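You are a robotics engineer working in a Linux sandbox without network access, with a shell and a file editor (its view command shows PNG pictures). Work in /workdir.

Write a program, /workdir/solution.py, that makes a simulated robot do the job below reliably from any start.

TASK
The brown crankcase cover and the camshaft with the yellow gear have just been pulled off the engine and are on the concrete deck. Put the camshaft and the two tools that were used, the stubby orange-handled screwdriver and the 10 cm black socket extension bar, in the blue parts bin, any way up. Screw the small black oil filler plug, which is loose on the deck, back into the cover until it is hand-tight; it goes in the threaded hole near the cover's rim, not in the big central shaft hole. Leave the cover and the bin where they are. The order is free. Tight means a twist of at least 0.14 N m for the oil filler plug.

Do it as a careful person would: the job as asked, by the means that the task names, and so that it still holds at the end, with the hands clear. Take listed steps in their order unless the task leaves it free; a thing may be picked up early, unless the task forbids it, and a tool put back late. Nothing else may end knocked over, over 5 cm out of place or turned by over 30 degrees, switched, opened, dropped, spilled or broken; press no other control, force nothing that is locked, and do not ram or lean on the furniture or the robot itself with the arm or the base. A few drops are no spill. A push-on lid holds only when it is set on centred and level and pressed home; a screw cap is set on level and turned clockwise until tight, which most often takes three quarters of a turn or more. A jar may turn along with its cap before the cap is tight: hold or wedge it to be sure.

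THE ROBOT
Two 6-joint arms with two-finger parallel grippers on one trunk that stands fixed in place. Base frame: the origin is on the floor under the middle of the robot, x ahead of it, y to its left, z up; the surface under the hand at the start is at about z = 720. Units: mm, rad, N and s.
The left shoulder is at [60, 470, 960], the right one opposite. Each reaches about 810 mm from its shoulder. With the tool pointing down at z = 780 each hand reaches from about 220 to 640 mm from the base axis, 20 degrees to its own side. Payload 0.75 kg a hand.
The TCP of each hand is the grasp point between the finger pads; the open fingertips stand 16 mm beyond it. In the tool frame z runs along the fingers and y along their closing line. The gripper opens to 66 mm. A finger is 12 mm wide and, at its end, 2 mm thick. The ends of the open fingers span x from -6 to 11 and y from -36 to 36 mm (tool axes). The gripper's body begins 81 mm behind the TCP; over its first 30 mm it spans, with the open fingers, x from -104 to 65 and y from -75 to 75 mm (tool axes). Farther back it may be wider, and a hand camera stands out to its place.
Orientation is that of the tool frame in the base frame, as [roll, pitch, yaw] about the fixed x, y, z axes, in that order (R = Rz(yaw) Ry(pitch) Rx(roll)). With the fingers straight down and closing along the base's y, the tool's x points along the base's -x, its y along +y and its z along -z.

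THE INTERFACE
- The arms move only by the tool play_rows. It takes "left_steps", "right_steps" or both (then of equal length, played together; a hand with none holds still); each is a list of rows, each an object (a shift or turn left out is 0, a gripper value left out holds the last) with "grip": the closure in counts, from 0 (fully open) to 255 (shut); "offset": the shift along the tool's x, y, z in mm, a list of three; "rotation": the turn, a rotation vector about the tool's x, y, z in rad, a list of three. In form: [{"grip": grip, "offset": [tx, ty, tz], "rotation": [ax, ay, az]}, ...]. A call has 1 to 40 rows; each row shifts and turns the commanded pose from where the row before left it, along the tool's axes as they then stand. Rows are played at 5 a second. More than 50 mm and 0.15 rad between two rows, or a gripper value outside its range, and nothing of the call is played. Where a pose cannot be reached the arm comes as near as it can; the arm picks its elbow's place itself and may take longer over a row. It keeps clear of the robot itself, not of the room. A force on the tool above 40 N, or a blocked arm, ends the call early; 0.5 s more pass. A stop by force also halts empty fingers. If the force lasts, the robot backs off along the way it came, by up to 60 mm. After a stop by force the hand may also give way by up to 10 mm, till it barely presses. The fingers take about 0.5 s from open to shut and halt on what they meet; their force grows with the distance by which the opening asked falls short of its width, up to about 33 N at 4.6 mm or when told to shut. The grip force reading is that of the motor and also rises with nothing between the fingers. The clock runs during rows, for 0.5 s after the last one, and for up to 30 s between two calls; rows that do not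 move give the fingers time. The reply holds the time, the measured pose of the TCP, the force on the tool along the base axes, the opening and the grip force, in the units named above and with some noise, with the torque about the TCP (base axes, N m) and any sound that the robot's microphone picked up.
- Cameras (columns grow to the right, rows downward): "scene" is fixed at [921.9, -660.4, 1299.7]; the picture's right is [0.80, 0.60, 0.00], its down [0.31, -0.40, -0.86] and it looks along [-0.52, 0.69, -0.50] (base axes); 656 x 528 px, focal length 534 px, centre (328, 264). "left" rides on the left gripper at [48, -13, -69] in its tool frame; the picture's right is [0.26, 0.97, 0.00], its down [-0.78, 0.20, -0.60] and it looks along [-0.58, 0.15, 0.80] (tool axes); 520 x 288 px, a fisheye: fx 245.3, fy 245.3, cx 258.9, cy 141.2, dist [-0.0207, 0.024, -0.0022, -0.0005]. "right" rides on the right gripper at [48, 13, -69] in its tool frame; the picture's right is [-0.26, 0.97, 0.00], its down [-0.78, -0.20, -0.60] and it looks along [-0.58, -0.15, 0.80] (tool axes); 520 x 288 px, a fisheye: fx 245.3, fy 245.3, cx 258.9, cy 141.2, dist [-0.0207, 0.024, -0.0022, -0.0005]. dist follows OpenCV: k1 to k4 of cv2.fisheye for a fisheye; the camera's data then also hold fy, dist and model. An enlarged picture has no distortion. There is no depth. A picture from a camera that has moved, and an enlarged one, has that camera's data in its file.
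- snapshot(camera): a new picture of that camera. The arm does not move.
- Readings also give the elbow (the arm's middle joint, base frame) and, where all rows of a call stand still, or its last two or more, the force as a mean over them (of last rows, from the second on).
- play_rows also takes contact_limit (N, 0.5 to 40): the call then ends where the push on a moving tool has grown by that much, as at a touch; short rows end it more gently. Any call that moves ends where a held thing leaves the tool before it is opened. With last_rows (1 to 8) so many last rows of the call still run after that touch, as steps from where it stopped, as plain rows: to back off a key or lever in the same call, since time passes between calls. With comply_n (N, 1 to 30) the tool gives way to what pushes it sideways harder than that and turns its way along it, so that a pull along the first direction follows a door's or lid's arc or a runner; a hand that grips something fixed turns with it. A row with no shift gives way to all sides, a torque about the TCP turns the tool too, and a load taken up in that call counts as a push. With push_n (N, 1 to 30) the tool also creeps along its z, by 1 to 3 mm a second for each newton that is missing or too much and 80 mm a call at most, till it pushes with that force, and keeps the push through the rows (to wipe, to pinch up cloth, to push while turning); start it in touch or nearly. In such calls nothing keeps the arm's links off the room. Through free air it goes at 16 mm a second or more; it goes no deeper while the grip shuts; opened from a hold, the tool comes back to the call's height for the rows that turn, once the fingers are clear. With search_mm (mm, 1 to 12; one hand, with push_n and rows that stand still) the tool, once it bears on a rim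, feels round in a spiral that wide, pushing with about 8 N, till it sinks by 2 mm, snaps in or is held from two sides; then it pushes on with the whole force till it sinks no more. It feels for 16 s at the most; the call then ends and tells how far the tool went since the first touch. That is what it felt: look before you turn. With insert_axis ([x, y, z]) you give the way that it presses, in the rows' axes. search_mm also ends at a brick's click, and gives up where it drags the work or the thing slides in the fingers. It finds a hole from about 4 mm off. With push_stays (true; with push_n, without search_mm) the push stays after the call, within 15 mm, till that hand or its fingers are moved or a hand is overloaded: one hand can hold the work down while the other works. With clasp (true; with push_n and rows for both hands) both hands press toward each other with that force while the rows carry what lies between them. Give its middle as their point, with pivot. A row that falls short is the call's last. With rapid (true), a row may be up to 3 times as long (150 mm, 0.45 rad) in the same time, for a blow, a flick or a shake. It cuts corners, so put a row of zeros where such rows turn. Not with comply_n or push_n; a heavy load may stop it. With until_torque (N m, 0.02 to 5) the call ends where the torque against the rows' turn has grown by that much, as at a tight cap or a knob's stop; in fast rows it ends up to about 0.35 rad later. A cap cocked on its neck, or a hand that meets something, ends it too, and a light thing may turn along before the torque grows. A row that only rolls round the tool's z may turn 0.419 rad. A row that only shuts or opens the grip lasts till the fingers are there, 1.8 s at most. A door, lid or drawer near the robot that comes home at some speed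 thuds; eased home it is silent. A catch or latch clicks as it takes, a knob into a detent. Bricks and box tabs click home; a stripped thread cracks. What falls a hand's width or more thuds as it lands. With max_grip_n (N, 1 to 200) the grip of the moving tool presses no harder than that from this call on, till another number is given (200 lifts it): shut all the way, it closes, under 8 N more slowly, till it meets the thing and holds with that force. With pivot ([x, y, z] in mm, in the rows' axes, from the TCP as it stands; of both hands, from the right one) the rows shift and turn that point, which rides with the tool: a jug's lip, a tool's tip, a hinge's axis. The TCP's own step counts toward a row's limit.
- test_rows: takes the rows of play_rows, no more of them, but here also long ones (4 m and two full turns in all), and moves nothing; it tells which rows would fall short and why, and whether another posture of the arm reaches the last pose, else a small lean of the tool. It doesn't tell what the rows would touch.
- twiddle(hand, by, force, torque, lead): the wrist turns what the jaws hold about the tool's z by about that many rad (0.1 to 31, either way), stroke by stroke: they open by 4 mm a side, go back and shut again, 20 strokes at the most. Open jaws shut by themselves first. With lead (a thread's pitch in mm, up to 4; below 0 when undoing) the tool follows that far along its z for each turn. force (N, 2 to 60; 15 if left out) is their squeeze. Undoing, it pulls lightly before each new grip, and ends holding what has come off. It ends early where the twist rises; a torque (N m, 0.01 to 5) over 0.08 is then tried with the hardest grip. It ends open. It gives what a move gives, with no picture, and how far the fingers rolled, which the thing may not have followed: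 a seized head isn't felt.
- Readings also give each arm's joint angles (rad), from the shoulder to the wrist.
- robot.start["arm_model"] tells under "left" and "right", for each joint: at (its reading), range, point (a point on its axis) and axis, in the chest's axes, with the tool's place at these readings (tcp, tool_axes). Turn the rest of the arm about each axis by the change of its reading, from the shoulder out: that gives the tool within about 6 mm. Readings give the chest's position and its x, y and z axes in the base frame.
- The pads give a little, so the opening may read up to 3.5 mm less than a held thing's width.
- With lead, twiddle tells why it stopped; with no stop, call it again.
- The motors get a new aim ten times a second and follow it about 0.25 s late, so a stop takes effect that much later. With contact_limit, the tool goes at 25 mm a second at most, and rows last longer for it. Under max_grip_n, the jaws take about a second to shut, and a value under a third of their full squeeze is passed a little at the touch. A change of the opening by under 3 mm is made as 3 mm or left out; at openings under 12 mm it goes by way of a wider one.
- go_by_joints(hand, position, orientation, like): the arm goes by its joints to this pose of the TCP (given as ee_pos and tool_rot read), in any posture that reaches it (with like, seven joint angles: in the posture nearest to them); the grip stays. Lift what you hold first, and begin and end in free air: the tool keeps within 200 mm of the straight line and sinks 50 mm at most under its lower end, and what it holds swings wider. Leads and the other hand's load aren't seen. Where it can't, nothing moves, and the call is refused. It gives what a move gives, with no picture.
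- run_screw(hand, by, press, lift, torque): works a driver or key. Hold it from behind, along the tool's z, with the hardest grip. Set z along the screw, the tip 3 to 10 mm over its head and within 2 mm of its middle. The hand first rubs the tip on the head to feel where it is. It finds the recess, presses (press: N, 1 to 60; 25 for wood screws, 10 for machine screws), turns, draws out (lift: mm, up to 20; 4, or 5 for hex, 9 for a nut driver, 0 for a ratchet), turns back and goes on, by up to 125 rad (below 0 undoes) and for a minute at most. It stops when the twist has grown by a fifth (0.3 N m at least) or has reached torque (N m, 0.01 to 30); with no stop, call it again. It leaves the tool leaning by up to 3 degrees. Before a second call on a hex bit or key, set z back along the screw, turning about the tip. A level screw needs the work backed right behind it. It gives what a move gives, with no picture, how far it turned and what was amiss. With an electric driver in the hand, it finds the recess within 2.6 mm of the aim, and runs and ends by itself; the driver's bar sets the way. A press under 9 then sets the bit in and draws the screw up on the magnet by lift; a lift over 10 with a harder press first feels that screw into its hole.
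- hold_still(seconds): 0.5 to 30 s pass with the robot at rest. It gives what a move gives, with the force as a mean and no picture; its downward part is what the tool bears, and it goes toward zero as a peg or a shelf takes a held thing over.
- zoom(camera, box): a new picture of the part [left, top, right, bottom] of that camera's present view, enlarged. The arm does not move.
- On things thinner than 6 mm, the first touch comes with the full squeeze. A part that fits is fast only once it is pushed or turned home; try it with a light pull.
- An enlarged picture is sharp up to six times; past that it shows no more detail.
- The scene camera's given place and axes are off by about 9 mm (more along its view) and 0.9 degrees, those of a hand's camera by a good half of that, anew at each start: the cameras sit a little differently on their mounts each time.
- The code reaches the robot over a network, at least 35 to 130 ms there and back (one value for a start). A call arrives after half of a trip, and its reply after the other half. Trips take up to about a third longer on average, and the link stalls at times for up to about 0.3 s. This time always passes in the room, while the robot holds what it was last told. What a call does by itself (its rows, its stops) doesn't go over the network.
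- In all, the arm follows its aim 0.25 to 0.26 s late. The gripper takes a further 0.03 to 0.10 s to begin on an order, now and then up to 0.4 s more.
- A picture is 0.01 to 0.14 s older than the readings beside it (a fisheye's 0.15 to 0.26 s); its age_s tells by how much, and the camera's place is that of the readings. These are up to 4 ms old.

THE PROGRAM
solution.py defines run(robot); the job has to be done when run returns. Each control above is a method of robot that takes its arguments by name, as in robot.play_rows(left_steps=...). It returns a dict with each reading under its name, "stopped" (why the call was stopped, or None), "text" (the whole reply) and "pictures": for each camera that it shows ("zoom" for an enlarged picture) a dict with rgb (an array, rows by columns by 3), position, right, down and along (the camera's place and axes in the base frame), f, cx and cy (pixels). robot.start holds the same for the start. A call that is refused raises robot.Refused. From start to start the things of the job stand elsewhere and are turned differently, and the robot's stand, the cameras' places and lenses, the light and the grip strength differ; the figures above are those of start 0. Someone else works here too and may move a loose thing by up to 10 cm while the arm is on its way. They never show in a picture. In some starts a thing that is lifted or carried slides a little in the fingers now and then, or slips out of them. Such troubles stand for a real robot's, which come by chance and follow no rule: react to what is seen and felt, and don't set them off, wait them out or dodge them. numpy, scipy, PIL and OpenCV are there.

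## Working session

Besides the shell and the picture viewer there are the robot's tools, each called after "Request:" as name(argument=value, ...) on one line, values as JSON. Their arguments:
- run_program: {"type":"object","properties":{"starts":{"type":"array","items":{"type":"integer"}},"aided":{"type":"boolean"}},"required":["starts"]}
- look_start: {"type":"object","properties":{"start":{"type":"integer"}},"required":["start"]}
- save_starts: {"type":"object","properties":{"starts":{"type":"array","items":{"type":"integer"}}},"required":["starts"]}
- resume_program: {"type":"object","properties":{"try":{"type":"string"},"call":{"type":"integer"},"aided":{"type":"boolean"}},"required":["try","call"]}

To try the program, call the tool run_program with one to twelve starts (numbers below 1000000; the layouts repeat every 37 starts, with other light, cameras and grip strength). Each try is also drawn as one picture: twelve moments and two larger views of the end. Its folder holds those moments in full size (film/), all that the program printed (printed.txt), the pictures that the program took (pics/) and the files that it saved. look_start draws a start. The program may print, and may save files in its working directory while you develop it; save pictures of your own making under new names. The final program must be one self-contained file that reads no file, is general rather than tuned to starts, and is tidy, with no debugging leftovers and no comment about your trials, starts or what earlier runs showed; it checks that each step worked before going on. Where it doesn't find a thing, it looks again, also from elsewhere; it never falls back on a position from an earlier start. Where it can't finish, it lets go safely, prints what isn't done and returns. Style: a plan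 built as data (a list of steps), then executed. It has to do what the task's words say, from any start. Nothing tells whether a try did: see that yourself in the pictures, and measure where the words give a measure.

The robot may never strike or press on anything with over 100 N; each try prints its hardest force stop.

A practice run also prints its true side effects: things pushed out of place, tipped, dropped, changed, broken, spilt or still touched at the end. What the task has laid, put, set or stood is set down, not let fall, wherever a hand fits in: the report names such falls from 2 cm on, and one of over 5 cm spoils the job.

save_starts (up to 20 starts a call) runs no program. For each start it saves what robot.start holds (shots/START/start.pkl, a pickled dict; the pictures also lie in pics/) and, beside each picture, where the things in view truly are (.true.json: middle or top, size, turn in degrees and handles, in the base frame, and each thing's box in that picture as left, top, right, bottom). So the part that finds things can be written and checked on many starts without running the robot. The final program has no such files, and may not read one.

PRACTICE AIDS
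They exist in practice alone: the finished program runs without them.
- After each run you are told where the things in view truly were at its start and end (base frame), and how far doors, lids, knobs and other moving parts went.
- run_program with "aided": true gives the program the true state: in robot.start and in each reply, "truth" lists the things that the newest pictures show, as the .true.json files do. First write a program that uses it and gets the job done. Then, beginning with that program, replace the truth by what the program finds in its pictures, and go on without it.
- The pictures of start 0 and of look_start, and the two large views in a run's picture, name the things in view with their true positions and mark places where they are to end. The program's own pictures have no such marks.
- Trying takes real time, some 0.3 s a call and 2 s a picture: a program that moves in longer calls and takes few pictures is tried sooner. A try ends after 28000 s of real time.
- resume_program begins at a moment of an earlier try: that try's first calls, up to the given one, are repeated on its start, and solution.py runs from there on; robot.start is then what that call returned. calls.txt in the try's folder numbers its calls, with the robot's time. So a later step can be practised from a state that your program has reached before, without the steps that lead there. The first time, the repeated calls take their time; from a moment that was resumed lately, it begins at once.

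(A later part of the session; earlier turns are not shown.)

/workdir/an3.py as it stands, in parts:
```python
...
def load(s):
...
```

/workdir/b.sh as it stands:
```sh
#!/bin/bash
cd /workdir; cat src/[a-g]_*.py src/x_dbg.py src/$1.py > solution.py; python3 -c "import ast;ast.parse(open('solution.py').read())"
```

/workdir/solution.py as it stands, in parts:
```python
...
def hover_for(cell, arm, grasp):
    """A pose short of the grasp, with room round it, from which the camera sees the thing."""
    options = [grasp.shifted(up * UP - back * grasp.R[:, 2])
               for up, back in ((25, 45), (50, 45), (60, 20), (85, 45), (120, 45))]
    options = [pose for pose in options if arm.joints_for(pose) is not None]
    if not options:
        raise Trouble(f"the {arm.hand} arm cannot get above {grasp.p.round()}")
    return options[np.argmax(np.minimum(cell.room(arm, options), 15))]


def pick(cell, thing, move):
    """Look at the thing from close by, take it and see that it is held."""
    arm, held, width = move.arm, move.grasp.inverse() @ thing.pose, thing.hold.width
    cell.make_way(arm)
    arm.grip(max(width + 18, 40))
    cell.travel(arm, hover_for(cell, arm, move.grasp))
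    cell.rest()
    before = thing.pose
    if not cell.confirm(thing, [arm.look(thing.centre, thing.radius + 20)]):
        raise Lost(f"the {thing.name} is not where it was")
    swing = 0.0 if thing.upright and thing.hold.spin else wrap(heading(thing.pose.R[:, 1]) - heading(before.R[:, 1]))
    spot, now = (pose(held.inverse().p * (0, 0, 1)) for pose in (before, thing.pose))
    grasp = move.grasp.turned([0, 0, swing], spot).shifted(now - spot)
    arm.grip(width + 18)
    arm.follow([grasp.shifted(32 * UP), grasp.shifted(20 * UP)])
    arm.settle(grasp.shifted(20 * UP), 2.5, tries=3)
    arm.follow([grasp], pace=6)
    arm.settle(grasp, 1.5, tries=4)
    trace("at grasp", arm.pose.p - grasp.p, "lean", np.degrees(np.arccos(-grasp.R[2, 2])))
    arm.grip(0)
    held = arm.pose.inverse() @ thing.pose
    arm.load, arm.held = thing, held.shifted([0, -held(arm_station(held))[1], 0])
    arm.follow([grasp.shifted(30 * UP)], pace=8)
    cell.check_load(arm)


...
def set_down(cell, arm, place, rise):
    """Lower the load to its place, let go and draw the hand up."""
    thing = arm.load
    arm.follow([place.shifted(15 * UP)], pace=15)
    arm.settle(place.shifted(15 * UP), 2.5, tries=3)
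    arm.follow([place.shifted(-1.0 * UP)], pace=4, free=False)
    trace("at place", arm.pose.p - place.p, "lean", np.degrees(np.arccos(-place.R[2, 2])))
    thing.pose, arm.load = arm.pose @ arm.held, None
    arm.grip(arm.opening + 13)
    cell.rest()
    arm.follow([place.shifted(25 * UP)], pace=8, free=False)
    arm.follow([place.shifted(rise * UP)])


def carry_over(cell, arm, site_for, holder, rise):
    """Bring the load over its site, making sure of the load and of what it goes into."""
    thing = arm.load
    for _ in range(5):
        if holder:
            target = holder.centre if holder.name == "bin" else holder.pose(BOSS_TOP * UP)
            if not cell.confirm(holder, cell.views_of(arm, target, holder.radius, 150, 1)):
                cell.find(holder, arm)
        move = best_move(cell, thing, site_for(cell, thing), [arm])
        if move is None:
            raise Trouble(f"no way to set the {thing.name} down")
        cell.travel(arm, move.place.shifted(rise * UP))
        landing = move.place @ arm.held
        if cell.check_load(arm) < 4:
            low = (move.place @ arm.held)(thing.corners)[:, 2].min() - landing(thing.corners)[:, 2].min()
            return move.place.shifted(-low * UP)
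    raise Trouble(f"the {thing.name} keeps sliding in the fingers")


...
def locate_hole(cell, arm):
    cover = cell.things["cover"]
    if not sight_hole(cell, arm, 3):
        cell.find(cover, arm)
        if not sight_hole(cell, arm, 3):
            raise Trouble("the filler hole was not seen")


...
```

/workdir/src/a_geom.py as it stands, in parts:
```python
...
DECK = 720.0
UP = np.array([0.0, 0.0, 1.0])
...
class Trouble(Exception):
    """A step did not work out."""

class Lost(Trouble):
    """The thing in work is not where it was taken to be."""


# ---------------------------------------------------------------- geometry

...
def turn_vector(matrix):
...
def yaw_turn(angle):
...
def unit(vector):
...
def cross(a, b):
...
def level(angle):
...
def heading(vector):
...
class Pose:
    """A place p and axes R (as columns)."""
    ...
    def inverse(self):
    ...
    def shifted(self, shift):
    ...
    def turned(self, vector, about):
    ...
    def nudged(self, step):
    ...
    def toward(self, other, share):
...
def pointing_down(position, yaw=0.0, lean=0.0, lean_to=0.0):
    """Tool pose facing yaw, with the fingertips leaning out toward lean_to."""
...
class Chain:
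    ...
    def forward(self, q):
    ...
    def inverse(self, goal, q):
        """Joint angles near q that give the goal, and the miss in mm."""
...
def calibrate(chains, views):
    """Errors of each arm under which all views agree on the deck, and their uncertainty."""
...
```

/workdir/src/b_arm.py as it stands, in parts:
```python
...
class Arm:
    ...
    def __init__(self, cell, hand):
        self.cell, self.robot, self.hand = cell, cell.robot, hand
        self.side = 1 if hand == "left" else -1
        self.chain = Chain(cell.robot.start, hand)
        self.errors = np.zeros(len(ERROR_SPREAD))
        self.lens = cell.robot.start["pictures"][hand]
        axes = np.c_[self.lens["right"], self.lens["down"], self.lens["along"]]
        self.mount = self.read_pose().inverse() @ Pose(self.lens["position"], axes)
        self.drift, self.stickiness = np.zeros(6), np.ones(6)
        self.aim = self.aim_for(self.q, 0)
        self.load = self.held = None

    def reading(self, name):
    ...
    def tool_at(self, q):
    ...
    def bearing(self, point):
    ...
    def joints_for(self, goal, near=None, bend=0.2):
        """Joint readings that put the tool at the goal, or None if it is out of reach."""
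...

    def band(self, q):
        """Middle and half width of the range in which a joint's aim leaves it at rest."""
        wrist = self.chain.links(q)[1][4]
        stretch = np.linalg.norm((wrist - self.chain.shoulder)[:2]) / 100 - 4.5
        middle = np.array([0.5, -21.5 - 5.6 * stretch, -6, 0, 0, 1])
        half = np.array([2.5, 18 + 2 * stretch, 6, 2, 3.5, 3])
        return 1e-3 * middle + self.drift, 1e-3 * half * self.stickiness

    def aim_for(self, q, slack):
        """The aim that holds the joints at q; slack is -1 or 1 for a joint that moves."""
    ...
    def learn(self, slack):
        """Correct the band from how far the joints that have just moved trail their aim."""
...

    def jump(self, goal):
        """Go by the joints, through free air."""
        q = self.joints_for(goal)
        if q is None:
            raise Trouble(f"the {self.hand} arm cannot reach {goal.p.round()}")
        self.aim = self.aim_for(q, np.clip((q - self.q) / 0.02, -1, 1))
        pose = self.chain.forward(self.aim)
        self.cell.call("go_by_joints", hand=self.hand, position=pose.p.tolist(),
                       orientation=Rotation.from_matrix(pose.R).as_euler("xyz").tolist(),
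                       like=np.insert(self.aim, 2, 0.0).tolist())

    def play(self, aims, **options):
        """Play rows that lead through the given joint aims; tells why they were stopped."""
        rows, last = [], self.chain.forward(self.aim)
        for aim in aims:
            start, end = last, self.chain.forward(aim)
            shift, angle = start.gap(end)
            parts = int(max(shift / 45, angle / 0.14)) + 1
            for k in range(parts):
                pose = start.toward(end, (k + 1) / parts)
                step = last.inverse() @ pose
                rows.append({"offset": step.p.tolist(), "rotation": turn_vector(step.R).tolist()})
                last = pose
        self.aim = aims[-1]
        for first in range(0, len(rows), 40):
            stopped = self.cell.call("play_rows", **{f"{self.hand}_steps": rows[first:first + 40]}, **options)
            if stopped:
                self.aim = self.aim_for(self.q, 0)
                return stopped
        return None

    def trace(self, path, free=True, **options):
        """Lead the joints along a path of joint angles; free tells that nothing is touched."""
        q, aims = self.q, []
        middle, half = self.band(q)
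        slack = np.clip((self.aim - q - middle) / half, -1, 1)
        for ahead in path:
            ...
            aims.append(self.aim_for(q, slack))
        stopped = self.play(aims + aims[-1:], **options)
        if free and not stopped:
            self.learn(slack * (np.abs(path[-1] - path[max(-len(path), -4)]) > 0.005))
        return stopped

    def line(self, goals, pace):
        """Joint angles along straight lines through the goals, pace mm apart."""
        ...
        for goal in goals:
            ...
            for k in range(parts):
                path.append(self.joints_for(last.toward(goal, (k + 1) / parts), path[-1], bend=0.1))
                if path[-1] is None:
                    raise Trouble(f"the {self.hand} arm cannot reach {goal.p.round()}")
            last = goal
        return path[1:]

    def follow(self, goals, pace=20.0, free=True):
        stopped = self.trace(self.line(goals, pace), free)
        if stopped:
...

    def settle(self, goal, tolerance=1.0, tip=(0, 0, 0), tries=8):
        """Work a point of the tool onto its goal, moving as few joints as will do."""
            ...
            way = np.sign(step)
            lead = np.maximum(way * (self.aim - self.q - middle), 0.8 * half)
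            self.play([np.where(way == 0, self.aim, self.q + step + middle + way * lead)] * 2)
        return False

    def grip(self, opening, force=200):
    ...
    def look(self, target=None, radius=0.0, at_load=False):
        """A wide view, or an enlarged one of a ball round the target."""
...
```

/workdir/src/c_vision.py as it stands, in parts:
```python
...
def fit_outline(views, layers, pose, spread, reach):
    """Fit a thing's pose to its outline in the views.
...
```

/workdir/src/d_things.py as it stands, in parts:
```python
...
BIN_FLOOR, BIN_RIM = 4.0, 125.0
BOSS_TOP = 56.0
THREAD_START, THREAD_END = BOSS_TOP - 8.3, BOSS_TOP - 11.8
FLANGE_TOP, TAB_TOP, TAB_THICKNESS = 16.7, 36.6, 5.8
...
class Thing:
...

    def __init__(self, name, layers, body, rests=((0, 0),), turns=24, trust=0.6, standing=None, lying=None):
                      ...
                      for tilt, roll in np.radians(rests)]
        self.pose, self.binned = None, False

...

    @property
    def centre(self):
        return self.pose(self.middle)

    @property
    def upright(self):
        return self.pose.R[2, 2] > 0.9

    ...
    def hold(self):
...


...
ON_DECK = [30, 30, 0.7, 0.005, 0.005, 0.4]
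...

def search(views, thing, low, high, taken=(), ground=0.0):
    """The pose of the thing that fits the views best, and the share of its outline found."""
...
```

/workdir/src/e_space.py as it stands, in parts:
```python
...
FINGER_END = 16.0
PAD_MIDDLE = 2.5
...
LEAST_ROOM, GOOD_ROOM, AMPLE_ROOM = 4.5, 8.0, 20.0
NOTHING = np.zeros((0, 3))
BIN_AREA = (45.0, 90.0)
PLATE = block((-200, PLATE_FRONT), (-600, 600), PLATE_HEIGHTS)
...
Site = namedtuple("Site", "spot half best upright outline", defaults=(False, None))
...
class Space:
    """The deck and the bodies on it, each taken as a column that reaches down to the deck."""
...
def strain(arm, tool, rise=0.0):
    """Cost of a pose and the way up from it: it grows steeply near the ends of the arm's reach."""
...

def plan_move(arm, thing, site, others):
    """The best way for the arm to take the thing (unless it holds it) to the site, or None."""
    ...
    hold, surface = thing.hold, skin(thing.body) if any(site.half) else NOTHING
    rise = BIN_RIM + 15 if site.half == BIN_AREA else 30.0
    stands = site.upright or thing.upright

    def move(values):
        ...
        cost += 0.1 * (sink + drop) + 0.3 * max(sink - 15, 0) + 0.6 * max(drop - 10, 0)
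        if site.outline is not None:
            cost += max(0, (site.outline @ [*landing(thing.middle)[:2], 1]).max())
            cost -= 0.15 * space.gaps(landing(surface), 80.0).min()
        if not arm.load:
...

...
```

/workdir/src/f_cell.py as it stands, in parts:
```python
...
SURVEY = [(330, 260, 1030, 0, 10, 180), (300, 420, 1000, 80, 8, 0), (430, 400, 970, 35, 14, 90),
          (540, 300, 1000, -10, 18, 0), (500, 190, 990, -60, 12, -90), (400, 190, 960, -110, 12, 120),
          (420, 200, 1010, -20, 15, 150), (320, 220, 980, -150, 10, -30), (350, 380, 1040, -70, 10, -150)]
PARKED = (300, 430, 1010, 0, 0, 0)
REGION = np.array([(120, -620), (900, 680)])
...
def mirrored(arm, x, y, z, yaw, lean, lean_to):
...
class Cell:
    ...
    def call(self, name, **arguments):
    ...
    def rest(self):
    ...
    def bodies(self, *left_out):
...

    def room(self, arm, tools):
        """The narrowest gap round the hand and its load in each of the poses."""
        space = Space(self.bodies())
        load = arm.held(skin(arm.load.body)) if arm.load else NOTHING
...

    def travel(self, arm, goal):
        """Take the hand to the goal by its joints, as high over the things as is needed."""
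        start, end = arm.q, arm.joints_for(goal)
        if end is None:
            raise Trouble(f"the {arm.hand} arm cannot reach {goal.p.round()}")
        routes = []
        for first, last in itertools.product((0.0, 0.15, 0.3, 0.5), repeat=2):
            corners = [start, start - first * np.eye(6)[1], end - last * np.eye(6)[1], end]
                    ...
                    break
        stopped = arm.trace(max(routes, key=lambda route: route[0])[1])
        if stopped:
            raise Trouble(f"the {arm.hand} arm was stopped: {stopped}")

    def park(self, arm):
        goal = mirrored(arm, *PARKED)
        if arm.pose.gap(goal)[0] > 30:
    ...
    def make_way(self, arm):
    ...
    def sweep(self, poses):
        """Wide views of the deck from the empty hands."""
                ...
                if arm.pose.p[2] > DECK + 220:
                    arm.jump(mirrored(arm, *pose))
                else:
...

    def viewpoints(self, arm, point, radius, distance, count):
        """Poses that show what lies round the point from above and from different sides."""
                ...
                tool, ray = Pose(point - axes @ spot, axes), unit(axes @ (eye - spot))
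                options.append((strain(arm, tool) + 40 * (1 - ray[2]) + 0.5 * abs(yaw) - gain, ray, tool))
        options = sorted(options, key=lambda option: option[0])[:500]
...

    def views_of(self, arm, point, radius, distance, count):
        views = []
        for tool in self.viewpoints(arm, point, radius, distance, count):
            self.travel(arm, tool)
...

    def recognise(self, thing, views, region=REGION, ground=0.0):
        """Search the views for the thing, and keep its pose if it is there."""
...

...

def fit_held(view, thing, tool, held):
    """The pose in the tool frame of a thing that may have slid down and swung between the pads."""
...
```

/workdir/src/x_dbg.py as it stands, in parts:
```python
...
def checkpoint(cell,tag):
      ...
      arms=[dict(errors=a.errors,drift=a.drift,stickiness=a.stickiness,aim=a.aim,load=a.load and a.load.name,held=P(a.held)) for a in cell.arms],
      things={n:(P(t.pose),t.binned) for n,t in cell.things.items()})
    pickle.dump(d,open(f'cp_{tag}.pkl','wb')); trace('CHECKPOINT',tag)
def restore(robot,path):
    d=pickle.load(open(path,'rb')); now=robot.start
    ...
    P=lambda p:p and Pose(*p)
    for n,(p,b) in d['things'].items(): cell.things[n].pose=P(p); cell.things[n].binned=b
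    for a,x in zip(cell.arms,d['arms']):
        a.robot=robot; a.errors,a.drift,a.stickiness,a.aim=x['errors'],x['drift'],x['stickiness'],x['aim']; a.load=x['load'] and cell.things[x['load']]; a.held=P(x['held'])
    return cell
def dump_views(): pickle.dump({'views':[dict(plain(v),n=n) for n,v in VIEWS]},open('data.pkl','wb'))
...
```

```bash
cd /workdir
python3 - <<'EOF'
s=open('src/b_arm.py').read()
a=s.index("    def jump(self"); b=s.index("    def play(self")
s=s[:a]+'''    def jump(self, q):
        """Go by the joints, through free air; this also ties the robot's commanded pose to the aim."""
        self.aim = self.aim_for(q, np.clip((q - self.q) / 0.02, -1, 1))
        pose = self.chain.forward(self.aim)
        self.adrift = bool(self.cell.call("go_by_joints", hand=self.hand, position=pose.p.tolist(),
                                          orientation=Rotation.from_matrix(pose.R).as_euler("xyz").tolist(),
                                          like=np.insert(self.aim, 2, 0.0).tolist()))

'''+s[b:]
s=s.replace('''                self.aim = self.aim_for(self.q, 0)
                return stopped''','''                self.aim, self.adrift = self.q, True
                return stopped''')
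s=s.replace("self.aim = self.aim_for(self.q, 0)\n        self.load = self.held = None","self.aim, self.adrift = self.q, True\n        self.load = self.held = None")
s=s.replace('''    def band(self, q):''','''    def reach(self, goal, near=None, bend=0.2):
        q = self.joints_for(goal, near, bend)
        if q is None:
            raise Trouble(f"the {self.hand} arm cannot reach {goal.p.round()}")
        return q

    def band(self, q):''')
s=s.replace('''                path.append(self.joints_for(last.toward(goal, (k + 1) / parts), path[-1], bend=0.1))
                if path[-1] is None:
                    raise Trouble(f"the {self.hand} arm cannot reach {goal.p.round()}")
''','''                path.append(self.reach(last.toward(goal, (k + 1) / parts), path[-1], bend=0.1))
''')
s=s.replace('''    @property
    def opening(self):''','''    @property
    def twist(self):
        """Torque against a clockwise roll of the hand."""
        return -np.dot(self.reading("moment"), self.pose.R[:, 2])

    @property
    def opening(self):''')
s=s.replace("def trace(self, path","def lead(self, path").replace("self.trace(","self.lead(").replace("lead = np.maximum(way","lag = np.maximum(way").replace("way * lead)]","way * lag)]")
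s=s.replace("""        if free and not stopped:
            self.learn(slack * (np.abs(path[-1] - path[max(-len(path), -4)]) > 0.005))
        return stopped
""","""        if stopped:
            raise Trouble(f"the {self.hand} arm was stopped: {stopped}")
        if free:
            self.learn(slack * (np.abs(path[-1] - path[max(-len(path), -4)]) > 0.005))
""")
s=s.replace('''        stopped = self.lead(self.line(goals, pace), free)
        if stopped:
            raise Trouble(f"the {self.hand} arm was stopped: {stopped}")
''','''        self.lead(self.line(goals, pace), free)
''')
s=s.replace("free=True, **options)","free=True)").replace("aims + aims[-1:], **options)","aims + aims[-1:])").replace("def play(self, aims, **options)","def play(self, aims)").replace("rows[first:first + 40]}, **options)","rows[first:first + 40]})")
open('src/b_arm.py','w').write(s)

s=open('src/d_things.py').read()
s=s.replace("self.pose, self.binned = None, False","self.pose, self.lost = None, True")
s=s.replace('''def search(views, thing, low, high, taken=(), ground=0.0):''','''def search(views, thing, low, high, taken, ground):''')
open('src/d_things.py','w').write(s)
s=open('src/x_dbg.py').read().replace("t.binned","t.lost").replace(".binned=b",".lost=b and tag_lost").replace("def restore(robot,path):","def restore(robot,path,tag_lost=False):").replace("a.robot=robot;","a.robot=robot; a.adrift=False;")
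open('src/x_dbg.py','w').write(s)

s=open('src/a_geom.py').read()
s=s.replace('''

class Lost(Trouble):
    """The thing in work is not where it was taken to be."""
''','')
open('src/a_geom.py','w').write(s)

s=open('src/f_cell.py').read()
s=s.replace('''        start, end = arm.q, arm.joints_for(goal)
        if end is None:
            raise Trouble(f"the {arm.hand} arm cannot reach {goal.p.round()}")
        routes = []
''','''        if arm.adrift:
            arm.jump(arm.q)
        start, end, routes = arm.q, arm.reach(goal), []
''')
s=s.replace('''        stopped = arm.trace(max(routes, key=lambda route: route[0])[1])
        if stopped:
            raise Trouble(f"the {arm.hand} arm was stopped: {stopped}")
''','''        arm.lead(max(routes, key=lambda route: route[0])[1])
''')
s=s.replace("arm.jump(mirrored(arm, *pose))","arm.jump(arm.reach(mirrored(arm, *pose)))")
s=s.replace("def viewpoints(self, arm, point, radius, distance, count):","def viewpoints(self, arm, point, radius, distance, count, slant):")
s=s.replace("40 * (1 - ray[2])","40 * abs(np.cos(slant) - ray[2])")
s=s.replace("def views_of(self, arm, point, radius, distance, count):\n        views = []","def views_of(self, arm, point, radius, distance, count, slant=0.0):\n        self.make_way(arm)\n        views = []").replace("self.viewpoints(arm, point, radius, distance, count):","self.viewpoints(arm, point, radius, distance, count, slant):")
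a=s.index("    def recognise"); b=s.index("def fit_held")
s=s[:a]+'''    def nearest_arm(self, point):
        """The arm that is best placed for a point; one that is at work there is preferred."""
        return min(self.arms, key=lambda arm: np.linalg.norm(arm.shoulder - point) + np.linalg.norm(arm.pose.p - point))

    def recognise(self, thing, views, region=REGION, ground=0.0):
        """Search the views for the thing, and keep its pose if it is there."""
        holders = [self.things[name] for name in ("cover", "bin") if name != thing.name and not ground]
        taken = [holder.pose(holder.corners) for holder in holders if not holder.lost]
        pose, share = search(views, thing, *region, taken, ground)
        trace("recognise", thing.name, round(share, 2), pose and pose(thing.middle), "ground", ground)
        if share >= thing.trust:
            thing.pose, thing.lost = pose, False
        return share >= thing.trust

    def confirm(self, thing, views):
        """Refine the thing's pose in the views; tells whether it is still where it was."""
        pose, share = fit_outline(views, thing.layers, thing.pose, ON_DECK, 5)
        shift = np.linalg.norm(pose(thing.middle) - thing.centre)
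        trace("confirm", thing.name, round(share, 2), round(shift, 1))
        thing.lost = share < thing.trust or shift > 8
        if not thing.lost:
            thing.pose = pose
        return not thing.lost

    def in_bin(self, thing):
        place = self.things["bin"].pose.inverse()(thing.centre)
        return (np.abs(place[:2]) < BIN_INSIDE).all() and place[2] < BIN_RIM

    def look_in_bin(self, thing):
        tub = self.things["bin"]
        views = self.views_of(self.nearest_arm(tub.centre), tub.pose(BIN_FLOOR * UP), 110, 170, 2)
        return self.recognise(thing, views, [tub.pose.p[:2] - 115, tub.pose.p[:2] + 115], BIN_FLOOR)

    def find(self, thing):
        """Look for a thing that is not where it was: nearby at first, then everywhere."""
        views = []
        if thing.pose:
            spot = np.r_[thing.centre[:2], DECK]
            views = self.views_of(self.nearest_arm(spot), spot, 100 + thing.radius, 190, 3)
            if views and self.recognise(thing, views, [spot[:2] - 170, spot[:2] + 170]):
                return
        if thing.lying and not self.things["bin"].lost and self.look_in_bin(thing):
            return
        for poses in (SURVEY, FURTHER_SURVEY):
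            views += self.sweep(poses)
            if self.recognise(thing, views):
                return
        raise Trouble(f"the {thing.name} was not found")

    def check_load(self, arm):
        """Measure how the load sits in the fingers and tell how far it has slid."""
        thing = arm.load
        self.rest()
        if arm.opening < max(thing.hold.width - 6, 3):
            thing.pose, thing.lost = thing.pose.shifted((arm.pose.p - thing.centre) * (1, 1, 0)), True
            arm.load = None
            raise Trouble(f"the {thing.name} is not in the hand")
        view = arm.look(arm.pose(arm.held(thing.middle)), thing.radius + 15, at_load=True)
        held, share = fit_held(view, thing, arm.pose, arm.held)
        slid = np.linalg.norm(held(thing.corners) - arm.held(thing.corners), axis=1).max()
        trace("held", thing.name, round(share, 2), "slid", round(slid, 1), "w", arm.opening, held.p)
        if share < 0.45:
            return 0.0
        thing.pose, arm.held = thing.pose @ arm.held.inverse() @ held, held
        return slid


'''+s[b:]
s=s.replace("PARKED =","FURTHER_SURVEY = [(x + 60, y + 30, z - 20, yaw + 25, 22, 20) for x, y, z, yaw, *_ in SURVEY[:5]]\nPARKED =")
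open('src/f_cell.py','w').write(s)
s=open('src/e_space.py').read()
s=s.replace("BIN_AREA = (45.0, 90.0)","BIN_AREA, BIN_INSIDE = (45.0, 90.0), (68.0, 110.0)")
s=s.replace("        if site.outline is not None:\n","        if site.outline is not None:\n            cost += sink\n")
open('src/e_space.py','w').write(s)
EOF
cat > src/g_steps.py <<'EOF'


# ---------------------------------------------------------------- picking and placing

def bin_site(cell, thing):
    return Site(cell.things["bin"].pose.shifted(BIN_FLOOR * UP), BIN_AREA, (0, 45) if thing.upright else (0, -45))


def hole_site(cell, thing):
    return Site(cell.things["cover"].pose.shifted(THREAD_START * UP), (0, 0), (0, 0), True)


def deck_site(cell, goal):
    """Free deck from where the arm that is nearest to the goal can take a thing any way round."""
    side = 1 if goal.spot.p[1] > 0 else -1
    return Site(Pose([430, 0, DECK]), (200, 420), (-60, 200 * side), goal.upright, cell.deck)


def best_move(cell, thing, site, arms):
    near = [arm for arm in arms
            if max(np.linalg.norm((point - arm.shoulder)[:2]) for point in (thing.centre, site.spot.p)) < 790]
    moves = [plan_move(arm, thing, site, cell.bodies(thing)) for arm in near]
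    return min(filter(None, moves), key=lambda move: move.cost, default=None)


def hover_for(cell, arm, grasp):
    """A pose short of the grasp, with room round it, from which the camera sees the thing."""
    options = [grasp.shifted(up * UP - back * grasp.R[:, 2])
               for up, back in ((25, 45), (50, 45), (60, 20), (85, 45), (120, 45))]
    options = [pose for pose in options if arm.joints_for(pose) is not None] or options
    return options[np.argmax(np.minimum(cell.room(arm, options), 15))]


def pick(cell, thing, move):
    """Look at the thing from close by, take it and see that it is held."""
    arm, before, width = move.arm, thing.pose, thing.hold.width
    station = before.inverse()(move.grasp([PAD_MIDDLE, 0, 8])) * UP
    cell.make_way(arm)
    arm.grip(max(width + 18, 40))
    cell.travel(arm, hover_for(cell, arm, move.grasp))
    cell.rest()
    if not cell.confirm(thing, [arm.look(thing.centre, thing.radius + 20)]):
        raise Trouble(f"the {thing.name} is no longer where it was")
    swing = 0.0 if thing.hold.spin > 1 else turn_vector(thing.pose.R @ before.R.T)[2]
    grasp = move.grasp.turned(swing * UP, before(station)).shifted(thing.pose(station) - before(station))
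    arm.grip(width + 18)
    arm.follow([grasp.shifted(32 * UP), grasp.shifted(20 * UP)])
    arm.settle(grasp.shifted(20 * UP), 2.5, tries=3)
    arm.follow([grasp], pace=6)
    arm.settle(grasp, 1.5, tries=4)
    trace("at grasp", arm.hand, arm.pose.p - grasp.p, "lean", np.degrees(np.arccos(-grasp.R[2, 2])).round())
    arm.grip(0)
    held = arm.pose.inverse() @ thing.pose
    arm.load, arm.held = thing, held.shifted(held(station) * (0, -1, 0))
    arm.follow([grasp.shifted(30 * UP)], pace=8)
    cell.check_load(arm)


def carry_over(cell, arm, site):
    """Bring the load over the site and give the pose that sets it down, or None if there is none."""
    thing = arm.load
    for _ in range(5):
        move = best_move(cell, thing, site, [arm])
        if move is None:
            return None
        cell.travel(arm, move.place.shifted(clearing_height(site) * UP))
        foot = (move.place @ arm.held)(thing.corners)[:, 2].min()
        if cell.check_load(arm) < 4:
            return move.place.shifted((foot - (move.place @ arm.held)(thing.corners)[:, 2].min()) * UP)
    raise Trouble(f"the {thing.name} keeps sliding in the fingers")


def let_go(cell, arm, place, site):
    """Open the fingers where the load now is and draw the hand up from the place."""
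    thing = arm.load
    thing.pose, arm.load = arm.pose @ arm.held, None
    if not thing.upright:
        thing.pose = thing.set_down(yaw_turn(heading(thing.pose.R[:, 2])) @ thing.rests[-1].R,
                                    np.r_[thing.centre[:2], site.spot.p[2]])
    arm.grip(arm.opening + 13)
    cell.rest()
    arm.follow([place.shifted(25 * UP)], pace=8, free=False)
    arm.follow([place.shifted(clearing_height(site) * UP)])


def set_down(cell, arm, place, site):
    arm.follow([place.shifted(15 * UP)], pace=15)
    arm.settle(place.shifted(15 * UP), 2.5, tries=3)
    arm.follow([place.shifted(-1.0 * UP)], pace=4, free=False)
    trace("at place", arm.pose.p - place.p, "lean", np.degrees(np.arccos(-place.R[2, 2])).round(), "foot, middle", (place @ arm.held)(arm.load.corners)[:, 2].min().round() - site.spot.p[2].round(), (place @ arm.held)(arm.load.middle)[2].round() - site.spot.p[2].round())
    let_go(cell, arm, place, site)


def put_on_deck(cell, arm, site):
    thing, place = arm.load, carry_over(cell, arm, site)
    if place is None:
        raise Trouble(f"no free place for the {thing.name}")
    set_down(cell, arm, place, site)
    cell.find(thing)


def bring(cell, thing, site_for, sight):
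    """Take the thing over its site, by way of the deck if no one grip will do.

    sight(cell, arm) makes sure of the site's place. Gives the arm and the pose that sets the thing down.
    """
    for _ in range(3):
        arm = next((arm for arm in cell.arms if arm.load is thing), None)
        site, direct = site_for(cell, thing), thing.upright or not site_for(cell, thing).upright
        if arm is None:
            move = best_move(cell, thing, site, cell.arms) if direct else None
            direct, move = bool(move), move or best_move(cell, thing, deck_site(cell, site), cell.arms)
            if move is None:
                raise Trouble(f"no hand can take the {thing.name} where it lies")
            arm = move.arm
            pick(cell, thing, move)
        if direct:
            sight(cell, arm)
            place = carry_over(cell, arm, site_for(cell, thing))
            if place:
                return arm, place
        put_on_deck(cell, arm, deck_site(cell, site))
    raise Trouble(f"no way was found to take the {thing.name} to its place")


def sight_bin(cell, arm):
    tub = cell.things["bin"]
    if not cell.confirm(tub, cell.views_of(arm, tub.centre, tub.radius, 150, 1)):
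        cell.find(tub)


def sight_hole(cell, arm):
    """Find the filler hole exactly, by its rim."""
    cover = cell.things["cover"]
    for _ in range(2):
        views = cell.views_of(arm, cover.pose(BOSS_TOP * UP), 16, 75, 3)
        pose, share = fit_outline(views, cover.layers[:1], cover.pose, [5, 5, 1, 1e-4, 1e-4, 1e-4], 4)
        trace("hole", round(share, 2), pose.p - cover.pose.p)
        if share > 0.7:
            cover.pose = pose
            return
        cell.find(cover)
    raise Trouble("the filler hole was not seen")


# ---------------------------------------------------------------- screwing

ROLL_END = 2.95
LIGHT_SQUEEZE = 8
TIGHT_TWIST, LEAST_TWIST = 0.36, 0.2


def sight_plug(cell, arm):
    """Measure the plug where it stands in the hole, and tell its height over the thread's end."""
    plug, cover = cell.things["plug"], cell.things["cover"]
    views = cell.views_of(arm, cover.pose((BOSS_TOP + 15) * UP), 24, 70, 3, slant=0.65)
    head = [(colour, parts[1:]) for colour, parts in plug.layers]
    pose, share = max((fit_outline(views, head, Pose(cover.pose((THREAD_END + 2) * UP), yaw_turn(yaw)),
                                   [6, 6, 4, 0.01, 0.01, 0.5], 7) for yaw in np.arange(0, np.pi, 0.4)),
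                      key=lambda fit: fit[1])
    height = pose.p[2] - cover.pose.p[2] - THREAD_END
    trace("plug", round(share, 2), "height", round(height, 1), "yaw", np.degrees(heading(pose.R[:, 0])).round(), pose.p - cover.pose.p, truth(cell))
    if share < 0.55:
        plug.lost = True
        raise Trouble("the plug is not in its hole")
    plug.pose, cover.pose = pose, cover.pose.shifted((pose.p - cover.pose.p) * (1, 1, 0))
    return height


def straddle(plug, lean, lean_to, depth, height):
    """Tool pose astride the tab: its axis crosses the plug's at a height over the flange."""
    z = pointing_down(plug.pose.p, 0.0, lean, lean_to).R[:, 2]
    y = unit(cross(plug.pose.R[:, 0], z))
    y = y * np.sign(cross(y, z) @ -level(lean_to))
    return Pose(plug.pose((FLANGE_TOP + height) * UP) + (depth - FINGER_END) * z, np.c_[cross(y, z), y, z])


def drawn_back(tool):
    return tool.shifted(-24 * tool.R[:, 2])


def engage(cell, arm, tool, opening, force):
    """Slip the fingers over the tab and shut them."""
    arm.grip(opening)
    cell.travel(arm, drawn_back(tool))
    arm.settle(drawn_back(tool), 2.0, tries=3)
    arm.follow([tool], pace=5)
    arm.settle(tool, 1.0, (0, 0, 12), tries=5)
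    trace("engaged", arm.pose([0, 0, 12]) - tool([0, 0, 12]), "lean", np.degrees(np.arccos(-tool.R[2, 2])).round())
    arm.grip(0, force)


def disengage(arm, opening):
    arm.grip(max(opening, arm.opening + 5))
    if arm.adrift:
        arm.jump(arm.q)
    arm.follow([drawn_back(arm.pose)], pace=8, free=False)


def spin_plug(cell, arm):
    """Run the plug in by one roll of the wrist; tells whether it stopped following.

    The fingers squeeze the tab lightly and work as a universal joint, so the hand may lean.
    """
    plug = cell.things["plug"]
    for lean in np.radians(range(56)):
        tool = straddle(plug, lean, arm.bearing(plug.centre), 8.5 - 7.5 * lean, 12 + 2 * lean)
        q = arm.joints_for(tool, bend=0.3)
        if q is not None:
            break
    else:
        raise Trouble(f"the {arm.hand} arm cannot reach the plug")
    clockwise = -arm.side * np.eye(6)[5]
    first = (q @ clockwise + ROLL_END + 0.3) % np.pi - ROLL_END - 0.3
    rolls = [q + (roll - q @ clockwise) * clockwise for roll in np.arange(max(first, -ROLL_END), ROLL_END, 0.39)]
    gaps = cell.room(arm, map(arm.tool_at, rolls), plug)
    if gaps[:8].min() < LEAST_ROOM and len(rolls) > 10:
        rolls, gaps = rolls[8:], gaps[8:]
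    widest = 8 + 11 * lean
    engage(cell, arm, arm.tool_at(rolls[0]), widest + 7, LIGHT_SQUEEZE)
    tips, stalled = arm.pose([0, 0, 12]), False
    for gap in gaps[1:]:
        if stalled or gap < LEAST_ROOM:
            break
        stalled = arm.play([arm.aim + clockwise * roll for roll in (0.13, 0.26, 0.39, 0.39)])
        stalled = (stalled or not 3 < arm.opening < widest + 4 or arm.twist > 0.45
                   or np.linalg.norm(arm.pose([0, 0, 12]) - tips) > 6)
        trace("  spin", round(arm.q[5], 1), "tw", round(arm.twist, 2), "w", arm.opening, arm.pose([0, 0, 12]) - tips, truth(cell))
    disengage(arm, widest + 7)
    return bool(stalled)


def tighten_plug(cell, arm):
    """Turn the plug a short way about its own axis with the full grip; gives the torque reached."""
    plug, stroke = cell.things["plug"], np.radians(np.arange(0, 22, 3))
    out, options = arm.bearing(plug.centre), []
    for lean, lean_to in itertools.product(np.radians(range(0, 56, 3)), heading(plug.pose.R[:, 0]) + np.radians(range(0, 360, 10))):
        skew = abs(straddle(plug, lean, lean_to, 0, 0).R[2, 1])
        tool = straddle(plug, lean, lean_to, 7 - 7 * skew, 3 + 7 * np.cos(lean) + 8.5 * np.sin(lean))
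        for tool in (tool, tool.nudged([0, 0, 0, 0, 0, np.pi])):
            ends = (tool, tool.turned(-stroke[-1] * UP, plug.pose.p))
            options.append((max(strain(arm, end) for end in ends) + 60 * skew + tool.R[2, 0], ends))
    for _, ends in sorted(options, key=lambda option: option[0])[:200]:
        if all(arm.joints_for(end) is not None for end in ends) and cell.room(arm, ends, plug).min() > LEAST_ROOM:
            break
    else:
        raise Trouble(f"the {arm.hand} arm cannot get a firm grip on the plug")
    opening = 20 + 10 * abs(ends[0].R[2, 1])
    engage(cell, arm, ends[0], opening, 200)
    grasp, torque = arm.pose, 0.0
    for angle in stroke[1:]:
        arm.follow([grasp.turned(-angle * UP, plug.pose.p)], pace=5, free=False)
        cell.rest()
        torque = arm.twist / -grasp.R[2, 2]
        trace("  tighten", np.degrees(angle).round(), np.degrees(turn_vector(arm.pose.R @ grasp.R.T)), "T", round(torque, 2), "M", arm.reading("moment"), "w", arm.opening, truth(cell))
        if torque > TIGHT_TWIST:
            break
    disengage(arm, opening)
    return torque


# ---------------------------------------------------------------- steps

def survey(cell):
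    """Calibrate both arms on the deck's texture and find the things."""
    views = cell.sweep(SURVEY)
    errors, _ = calibrate({arm.hand: arm.chain for arm in cell.arms}, views)
    for arm in cell.arms:
        arm.errors = errors[arm.hand]
    for poses in ([], FURTHER_SURVEY):
        views += cell.sweep(poses)
        if all([cell.recognise(thing, views) for thing in cell.things.values() if thing.lost]):
            break
    feet = np.vstack([thing.pose(thing.corners) for thing in cell.things.values() if thing.pose] or [NOTHING])
    if len(feet):
        cell.deck = ConvexHull(feet[feet[:, 2] < DECK + 10, :2]).equations + (0, 0, 25)


def make_sure_of(cell, *names):
    for name in names:
        if cell.things[name].lost:
            cell.find(cell.things[name])


def put_in_bin(cell, name):
    make_sure_of(cell, "bin", name)
    thing = cell.things[name]
    if cell.in_bin(thing):
        return
    arm, place = bring(cell, thing, bin_site, sight_bin)
    set_down(cell, arm, place, bin_site(cell, thing))
    if not cell.look_in_bin(thing):
        cell.recognise(thing, cell.sweep(SURVEY[::2]))
    if not cell.in_bin(thing):
        raise Trouble(f"the {name} did not stay in the bin")


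def insert_plug(cell):
    make_sure_of(cell, "cover", "plug")
    plug = cell.things["plug"]
    arm, place = bring(cell, plug, hole_site, sight_hole)
    site, lead_in = hole_site(cell, plug), BOSS_TOP - THREAD_START
    for ahead, aside in ((0, 0), (2, 0), (-2, 0), (0, 2), (0, -2)):
        offset = yaw_turn(heading(place.R[:, 2])) @ (ahead, aside, 0)
        place = place.shifted(site.spot.p + offset - place(arm.held.p))
        above = place.shifted((lead_in + 5) * UP)
        arm.follow([above], pace=6)
        arm.settle(above, 0.9, arm.held.p)
        trace("above", arm.pose(arm.held.p) - above(arm.held.p), "lean", np.degrees(np.arccos(-place.R[2, 2])).round())
        arm.follow([place.shifted(-3 * UP)], pace=2, free=False)
        trace("in", arm.pose(arm.held.p) - site.spot.p, truth(cell))
        if arm.pose(arm.held.p)[2] < site.spot.p[2] + lead_in / 2:
            let_go(cell, arm, place, site)
            if sight_plug(cell, arm) > THREAD_START - THREAD_END + lead_in / 2:
                raise Trouble("the plug sits on the rim of its hole")
            return
        arm.follow([place.shifted(30 * UP)], pace=6)
        cell.check_load(arm)
    raise Trouble("the plug did not go into its hole")


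def screw_plug(cell):
    arm = cell.nearest_arm(cell.things["plug"].centre)
    for _ in range(8):
        stalled = spin_plug(cell, arm)
        sight_plug(cell, arm)
        if stalled:
            for _ in range(2):
                torque = tighten_plug(cell, arm)
                sight_plug(cell, arm)
                if torque > TIGHT_TWIST:
                    return
                if torque < LEAST_TWIST:
                    break
    raise Trouble("the plug did not come tight")


def clear_hands(cell):
    for arm in cell.arms:
        cell.park(arm)
EOF
python3 - <<'EOF'
s=open('/workdir/src/f_cell.py').read()
s=s.replace("def room(self, arm, tools):","def room(self, arm, tools, *left_out):").replace("space = Space(self.bodies())","space = Space(self.bodies(*left_out))")
open('/workdir/src/f_cell.py','w').write(s)
s=open('/workdir/src/e_space.py').read()
s=s.replace("    rise = BIN_RIM + 15 if site.half == BIN_AREA else 30.0\n","    rise = clearing_height(site)\n")
s=s.replace("def plan_move(","def clearing_height(site):\n    return BIN_RIM + 15 if site.half == BIN_AREA else 30.0\n\n\ndef plan_move(")
open('/workdir/src/e_space.py','w').write(s)
EOF
cat >> src/x_dbg.py <<'EOF'
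def truth(cell):
    o=''
    for t in cell.state.get('truth',[]):
        if t['name'] in('oil filler plug','crankcase cover'): o+='| %s %d,%d,%d y%d t%d '%(t['name'][:3],*t['centre'],t['yaw'],t['tilt'])
    return o
EOF
cat > src/x_exp7.py <<'EOF'
def run(robot):
    s=14 if robot.start['right_ee_pos'][0]>625 else 6
    cell=restore(robot,f'/workdir/runs/013_start{s}/cp_in.pkl'); arm=cell.arms[1]; plug=cell.things['plug']; plug.pose=Pose(plug.pose.p)
    try:
        arm.held=arm.pose.inverse()@cell.things['cover'].pose.shifted(THREAD_START*UP)
        let_go(cell,arm,arm.pose,hole_site(cell,plug)); sight_plug(cell,arm); screw_plug(cell)
    except Exception: traceback.print_exc(file=__import__('sys').stdout)
    dump_views()
EOF
./b.sh x_exp7
```

```text
(no output)
```

Request:
resume_program(try="runs/013_start14", call=79, aided=true)

```text
start 14: the program ran to its end; ended at 353 s after 133 calls; force stops 0; side effects: none; picture: runs/016_start14/film.png
truly, at the start (base frame, mm): camshaft middle [351.0, 253.0, 793.0], turned -14.0 degrees; parts bin top [646.0, 289.0, 724.0], turned 159.0 degrees; stubby screwdriver middle [370.0, 441.0, 734.0], turned 55.0 degrees; parts bin middle [646.0, 289.0, 782.0], turned 159.0 degrees; extension bar middle [340.0, 40.0, 729.0], turned -109.0 degrees; crankcase cover middle [567.0, -49.0, 748.0], turned 161.0 degrees; oil filler plug middle [650.0, -240.0, 738.0], turned 0.0 degrees
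truly, at the end (base frame, mm): camshaft middle [351.0, 253.0, 793.0], turned -14.0 degrees; parts bin top [646.0, 289.0, 724.0], turned 159.0 degrees; stubby screwdriver middle [370.0, 441.0, 734.0], turned 55.0 degrees; parts bin middle [646.0, 289.0, 782.0], turned 159.0 degrees; extension bar middle [340.0, 40.0, 729.0], turned -109.0 degrees; crankcase cover middle [569.0, -47.0, 748.0], turned 162.0 degrees; oil filler plug middle [656.0, -33.0, 782.0], turned 38.0 degrees
567,-49,748 y161 t0 | oil 654,-37,784 y3 t0 
  [131 214s]   spin 1.1 tw 0.04 w 13.9 [ 2.2 -3.2 -0. ] | cra 567,-49,748 y161 t0 | oil 654,-37,784 y-19 t0 
  [132 216s]   spin 1.5 tw 0.12 w 13.7 [ 1.8 -3.2 -0.6] | cra 567,-49,748 y161 t0 | oil 654,-36,784 y-48 t0 
  [133 218s]   spin 1.9 tw -0.0 w 13.0 [ 1.7 -2.  -0.2] | cra 568,-48,748 y161 t0 | oil 655,-34,783 y-68 t0 
  [134 219s]   spin 2.3 tw 0.01 w 12.2 [ 1.5 -0.7  0.4] | cra 569,-48,748 y161 t0 | oil 656,-34,783 y-86 t0 
  [135 221s]   spin 2.7 tw 0.06 w 10.2 [ 0.8 -0.   1.3] | cra 569,-48,748 y161 t0 | oil 656,-34,783 y-109 t0 
  [146 239s] plug 0.87 height 1.3 yaw 71.0 [ 1.7  2.8 45.5] | cra 569,-48,748 y161 t0 | oil 656,-34,783 y-109 t0 
  [150 247s] engaged [0.  0.3 0.4] lean 44.0
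  [152 250s]   spin -0.3 tw -0.02 w 9.6 [1.6 0.3 1. ] | cra 569,-48,748 y161 t0 | oil 656,-34,783 y-118 t0 
  [153 252s]   spin 0.1 tw -0.06 w 6.5 [1.5 0.6 0.5] | cra 569,-48,748 y161 t0 | oil 656,-34,783 y-144 t0 
  [154 253s]   spin 0.4 tw 0.3 w 9.8 [1.9 0.2 0.5] | cra 569,-48,748 y161 t0 | oil 656,-34,783 y-160 t0 
  [155 254s]   spin 0.8 tw 0.29 w 13.0 [ 2.2 -0.5  0.9] | cra 569,-48,748 y161 t0 | oil 656,-34,783 y179 t0 
  [156 256s]   spin 1.2 tw 0.17 w 14.5 [ 3.  -1.5  0.2] | cra 569,-48,748 y161 t0 | oil 656,-34,783 y156 t0 
  [157 257s]   spin 1.6 tw 0.19 w 14.5 [ 3.2 -1.6 -0.8] | cra 569,-47,748 y161 t0 | oil 656,-33,782 y127 t0 
  [158 258s]   spin 2.0 tw 0.13 w 14.4 [ 2.6 -1.  -0.9] | cra 569,-47,748 y161 t0 | oil 656,-33,782 y108 t0 
  [159 260s]   spin 2.4 tw 0.06 w 13.8 [ 2.3 -0.   0.2] | cra 569,-47,748 y161 t0 | oil 656,-33,782 y91 t0 
  [160 261s]   spin 2.8 tw -0.01 w 10.3 [ 2.3  0.6 -0.5] | cra 569,-47,748 y161 t0 | oil 656,-33,782 y64 t0 
  [171 279s] plug 0.86 height 0.2 yaw 64.0 [ 0.6  0.7 44.4] | cra 569,-47,748 y161 t0 | oil 656,-33,782 y64 t0 
  [177 290s] engaged [-0.   0.5  0.8] lean 44.0
  [179 293s]   spin -0.2 tw 0.06 w 7.9 [ 0.5 -0.9  0.7] | cra 569,-47,748 y161 t0 | oil 656,-33,782 y54 t0 
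  [180 295s]   spin 0.2 tw 0.48 w 7.3 [ 0.7 -1.   0.3] | cra 569,-47,748 y161 t0 | oil 656,-33,782 y38 t0 
  [191 312s] plug 0.87 height 0.2 yaw 38.0 [ 0.  -0.  44.4] | cra 569,-47,748 y161 t0 | oil 656,-33,782 y38 t0 
  [198 324s] engaged [ 0.4  0.1 -0.7] lean 48.0
  [201 328s]   tighten 3.0 [-1.4 -1.1 -1.5] T 0.7 M [-0.44, -0.1, 0.27] w 7.6 | cra 569,-47,748 y162 t0 | oil 656,-33,782 y38 t0 
  [212 353s] plug 0.86 height 0.0 yaw 38.0 [-0.2  0.3 44.2] | cra 569,-47,748 y162 t0 | oil 656,-33,782 y38 t0
```

```bash
cd /workdir && head -27 runs/016_start14/printed.txt
```

```text
  [92 149s] plug 0.88 height 4.0 yaw 36.0 [-0.4 -0.6 48.2] | cra 566,-50,748 y161 t0 | oil 653,-37,786 y36 t0 
  [95 154s] engaged [-0.1  0.4 -0.4] lean 42.0
  [97 158s]   spin -2.6 tw 0.21 w 9.4 [-0.   0.   0.4] | cra 566,-50,748 y161 t0 | oil 653,-37,786 y14 t0 
  [98 159s]   spin -2.2 tw 0.08 w 11.2 [ 0.7 -0.4  1. ] | cra 566,-50,748 y161 t0 | oil 653,-37,786 y-7 t0 
  [99 161s]   spin -1.8 tw 0.21 w 12.2 [ 1.7 -1.2  1.5] | cra 566,-50,748 y161 t0 | oil 653,-37,786 y-32 t0 
  [100 162s]   spin -1.4 tw 0.23 w 12.2 [ 2.1 -1.4  1.6] | cra 567,-49,748 y161 t0 | oil 654,-36,785 y-58 t0 
  [101 164s]   spin -1.0 tw 0.04 w 13.0 [ 2.4 -1.4  1.8] | cra 567,-49,748 y161 t0 | oil 654,-36,785 y-75 t0 
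  [102 166s]   spin -0.6 tw 0.07 w 12.2 [ 2.1 -1.5  1.8] | cra 567,-49,748 y161 t0 | oil 654,-36,785 y-96 t0 
  [103 167s]   spin -0.2 tw -0.04 w 9.2 [ 1.1 -0.6  1. ] | cra 567,-49,748 y161 t0 | oil 654,-36,785 y-122 t0 
  [104 168s]   spin 0.2 tw 0.06 w 7.3 [0.6 0.4 0.2] | cra 567,-49,748 y161 t0 | oil 654,-36,785 y-147 t0 
  [105 170s]   spin 0.5 tw 0.02 w 10.5 [0.5 0.5 0. ] | cra 567,-49,748 y161 t0 | oil 654,-36,785 y-167 t0 
  [106 172s]   spin 0.9 tw 0.09 w 13.0 [ 0.2 -0.1 -0.1] | cra 567,-49,748 y161 t0 | oil 654,-36,785 y174 t0 
  [107 174s]   spin 1.3 tw 0.05 w 13.7 [ 0.1  0.4 -0.1] | cra 567,-49,748 y161 t0 | oil 654,-36,785 y149 t0 
  [108 175s]   spin 1.7 tw -0.01 w 12.2 [0.1 1.5 0.6] | cra 567,-49,748 y161 t0 | oil 654,-36,784 y122 t0 
  [109 177s]   spin 2.1 tw -0.03 w 11.5 [0.1 1.9 1.4] | cra 567,-49,748 y161 t0 | oil 654,-36,784 y104 t0 
  [110 178s]   spin 2.5 tw -0.03 w 9.8 [1.  1.8 3.3] | cra 567,-49,748 y161 t0 | oil 654,-37,784 y84 t0 
  [111 180s]   spin 2.9 tw -0.04 w 8.2 [2.1 1.1 3.1] | cra 567,-49,748 y161 t0 | oil 654,-37,784 y58 t0 
  [122 197s] plug 0.86 height 2.2 yaw 57.0 [ 1.   0.4 46.4] | cra 567,-49,748 y161 t0 | oil 654,-37,784 y58 t0 
  [126 206s] engaged [-0.5  0.4  0.2] lean 42.0
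  [128 210s]   spin -0.0 tw -0.0 w 6.5 [ 0.4 -0.6 -0. ] | cra 567,-49,748 y161 t0 | oil 654,-37,784 y41 t0 
  [129 211s]   spin 0.4 tw 0.24 w 8.8 [ 0.4 -1.  -0. ] | cra 567,-49,748 y161 t0 | oil 654,-37,784 y21 t0 
  [130 213s]   spin 0.7 tw 0.12 w 12.0 [ 1.  -1.9  0.2] | cra 567,-49,748 y161 t0 | oil 654,-37,784 y3 t0 
  [131 214s]   spin 1.1 tw 0.04 w 13.9 [ 2.2 -3.2 -0. ] | cra 567,-49,748 y161 t0 | oil 654,-37,784 y-19 t0 
  [132 216s]   spin 1.5 tw 0.12 w 13.7 [ 1.8 -3.2 -0.6] | cra 567,-49,748 y161 t0 | oil 654,-36,784 y-48 t0 
  [133 218s]   spin 1.9 tw -0.0 w 13.0 [ 1.7 -2.  -0.2] | cra 568,-48,748 y161 t0 | oil 655,-34,783 y-68 t0 
  [134 219s]   spin 2.3 tw 0.01 w 12.2 [ 1.5 -0.7  0.4] | cra 569,-48,748 y161 t0 | oil 656,-34,783 y-86 t0 
  [135 221s]   spin 2.7 tw 0.06 w 10.2 [ 0.8 -0.   1.3] | cra 569,-48,748 y161 t0 | oil 656,-34,783 y-109 t0 
```

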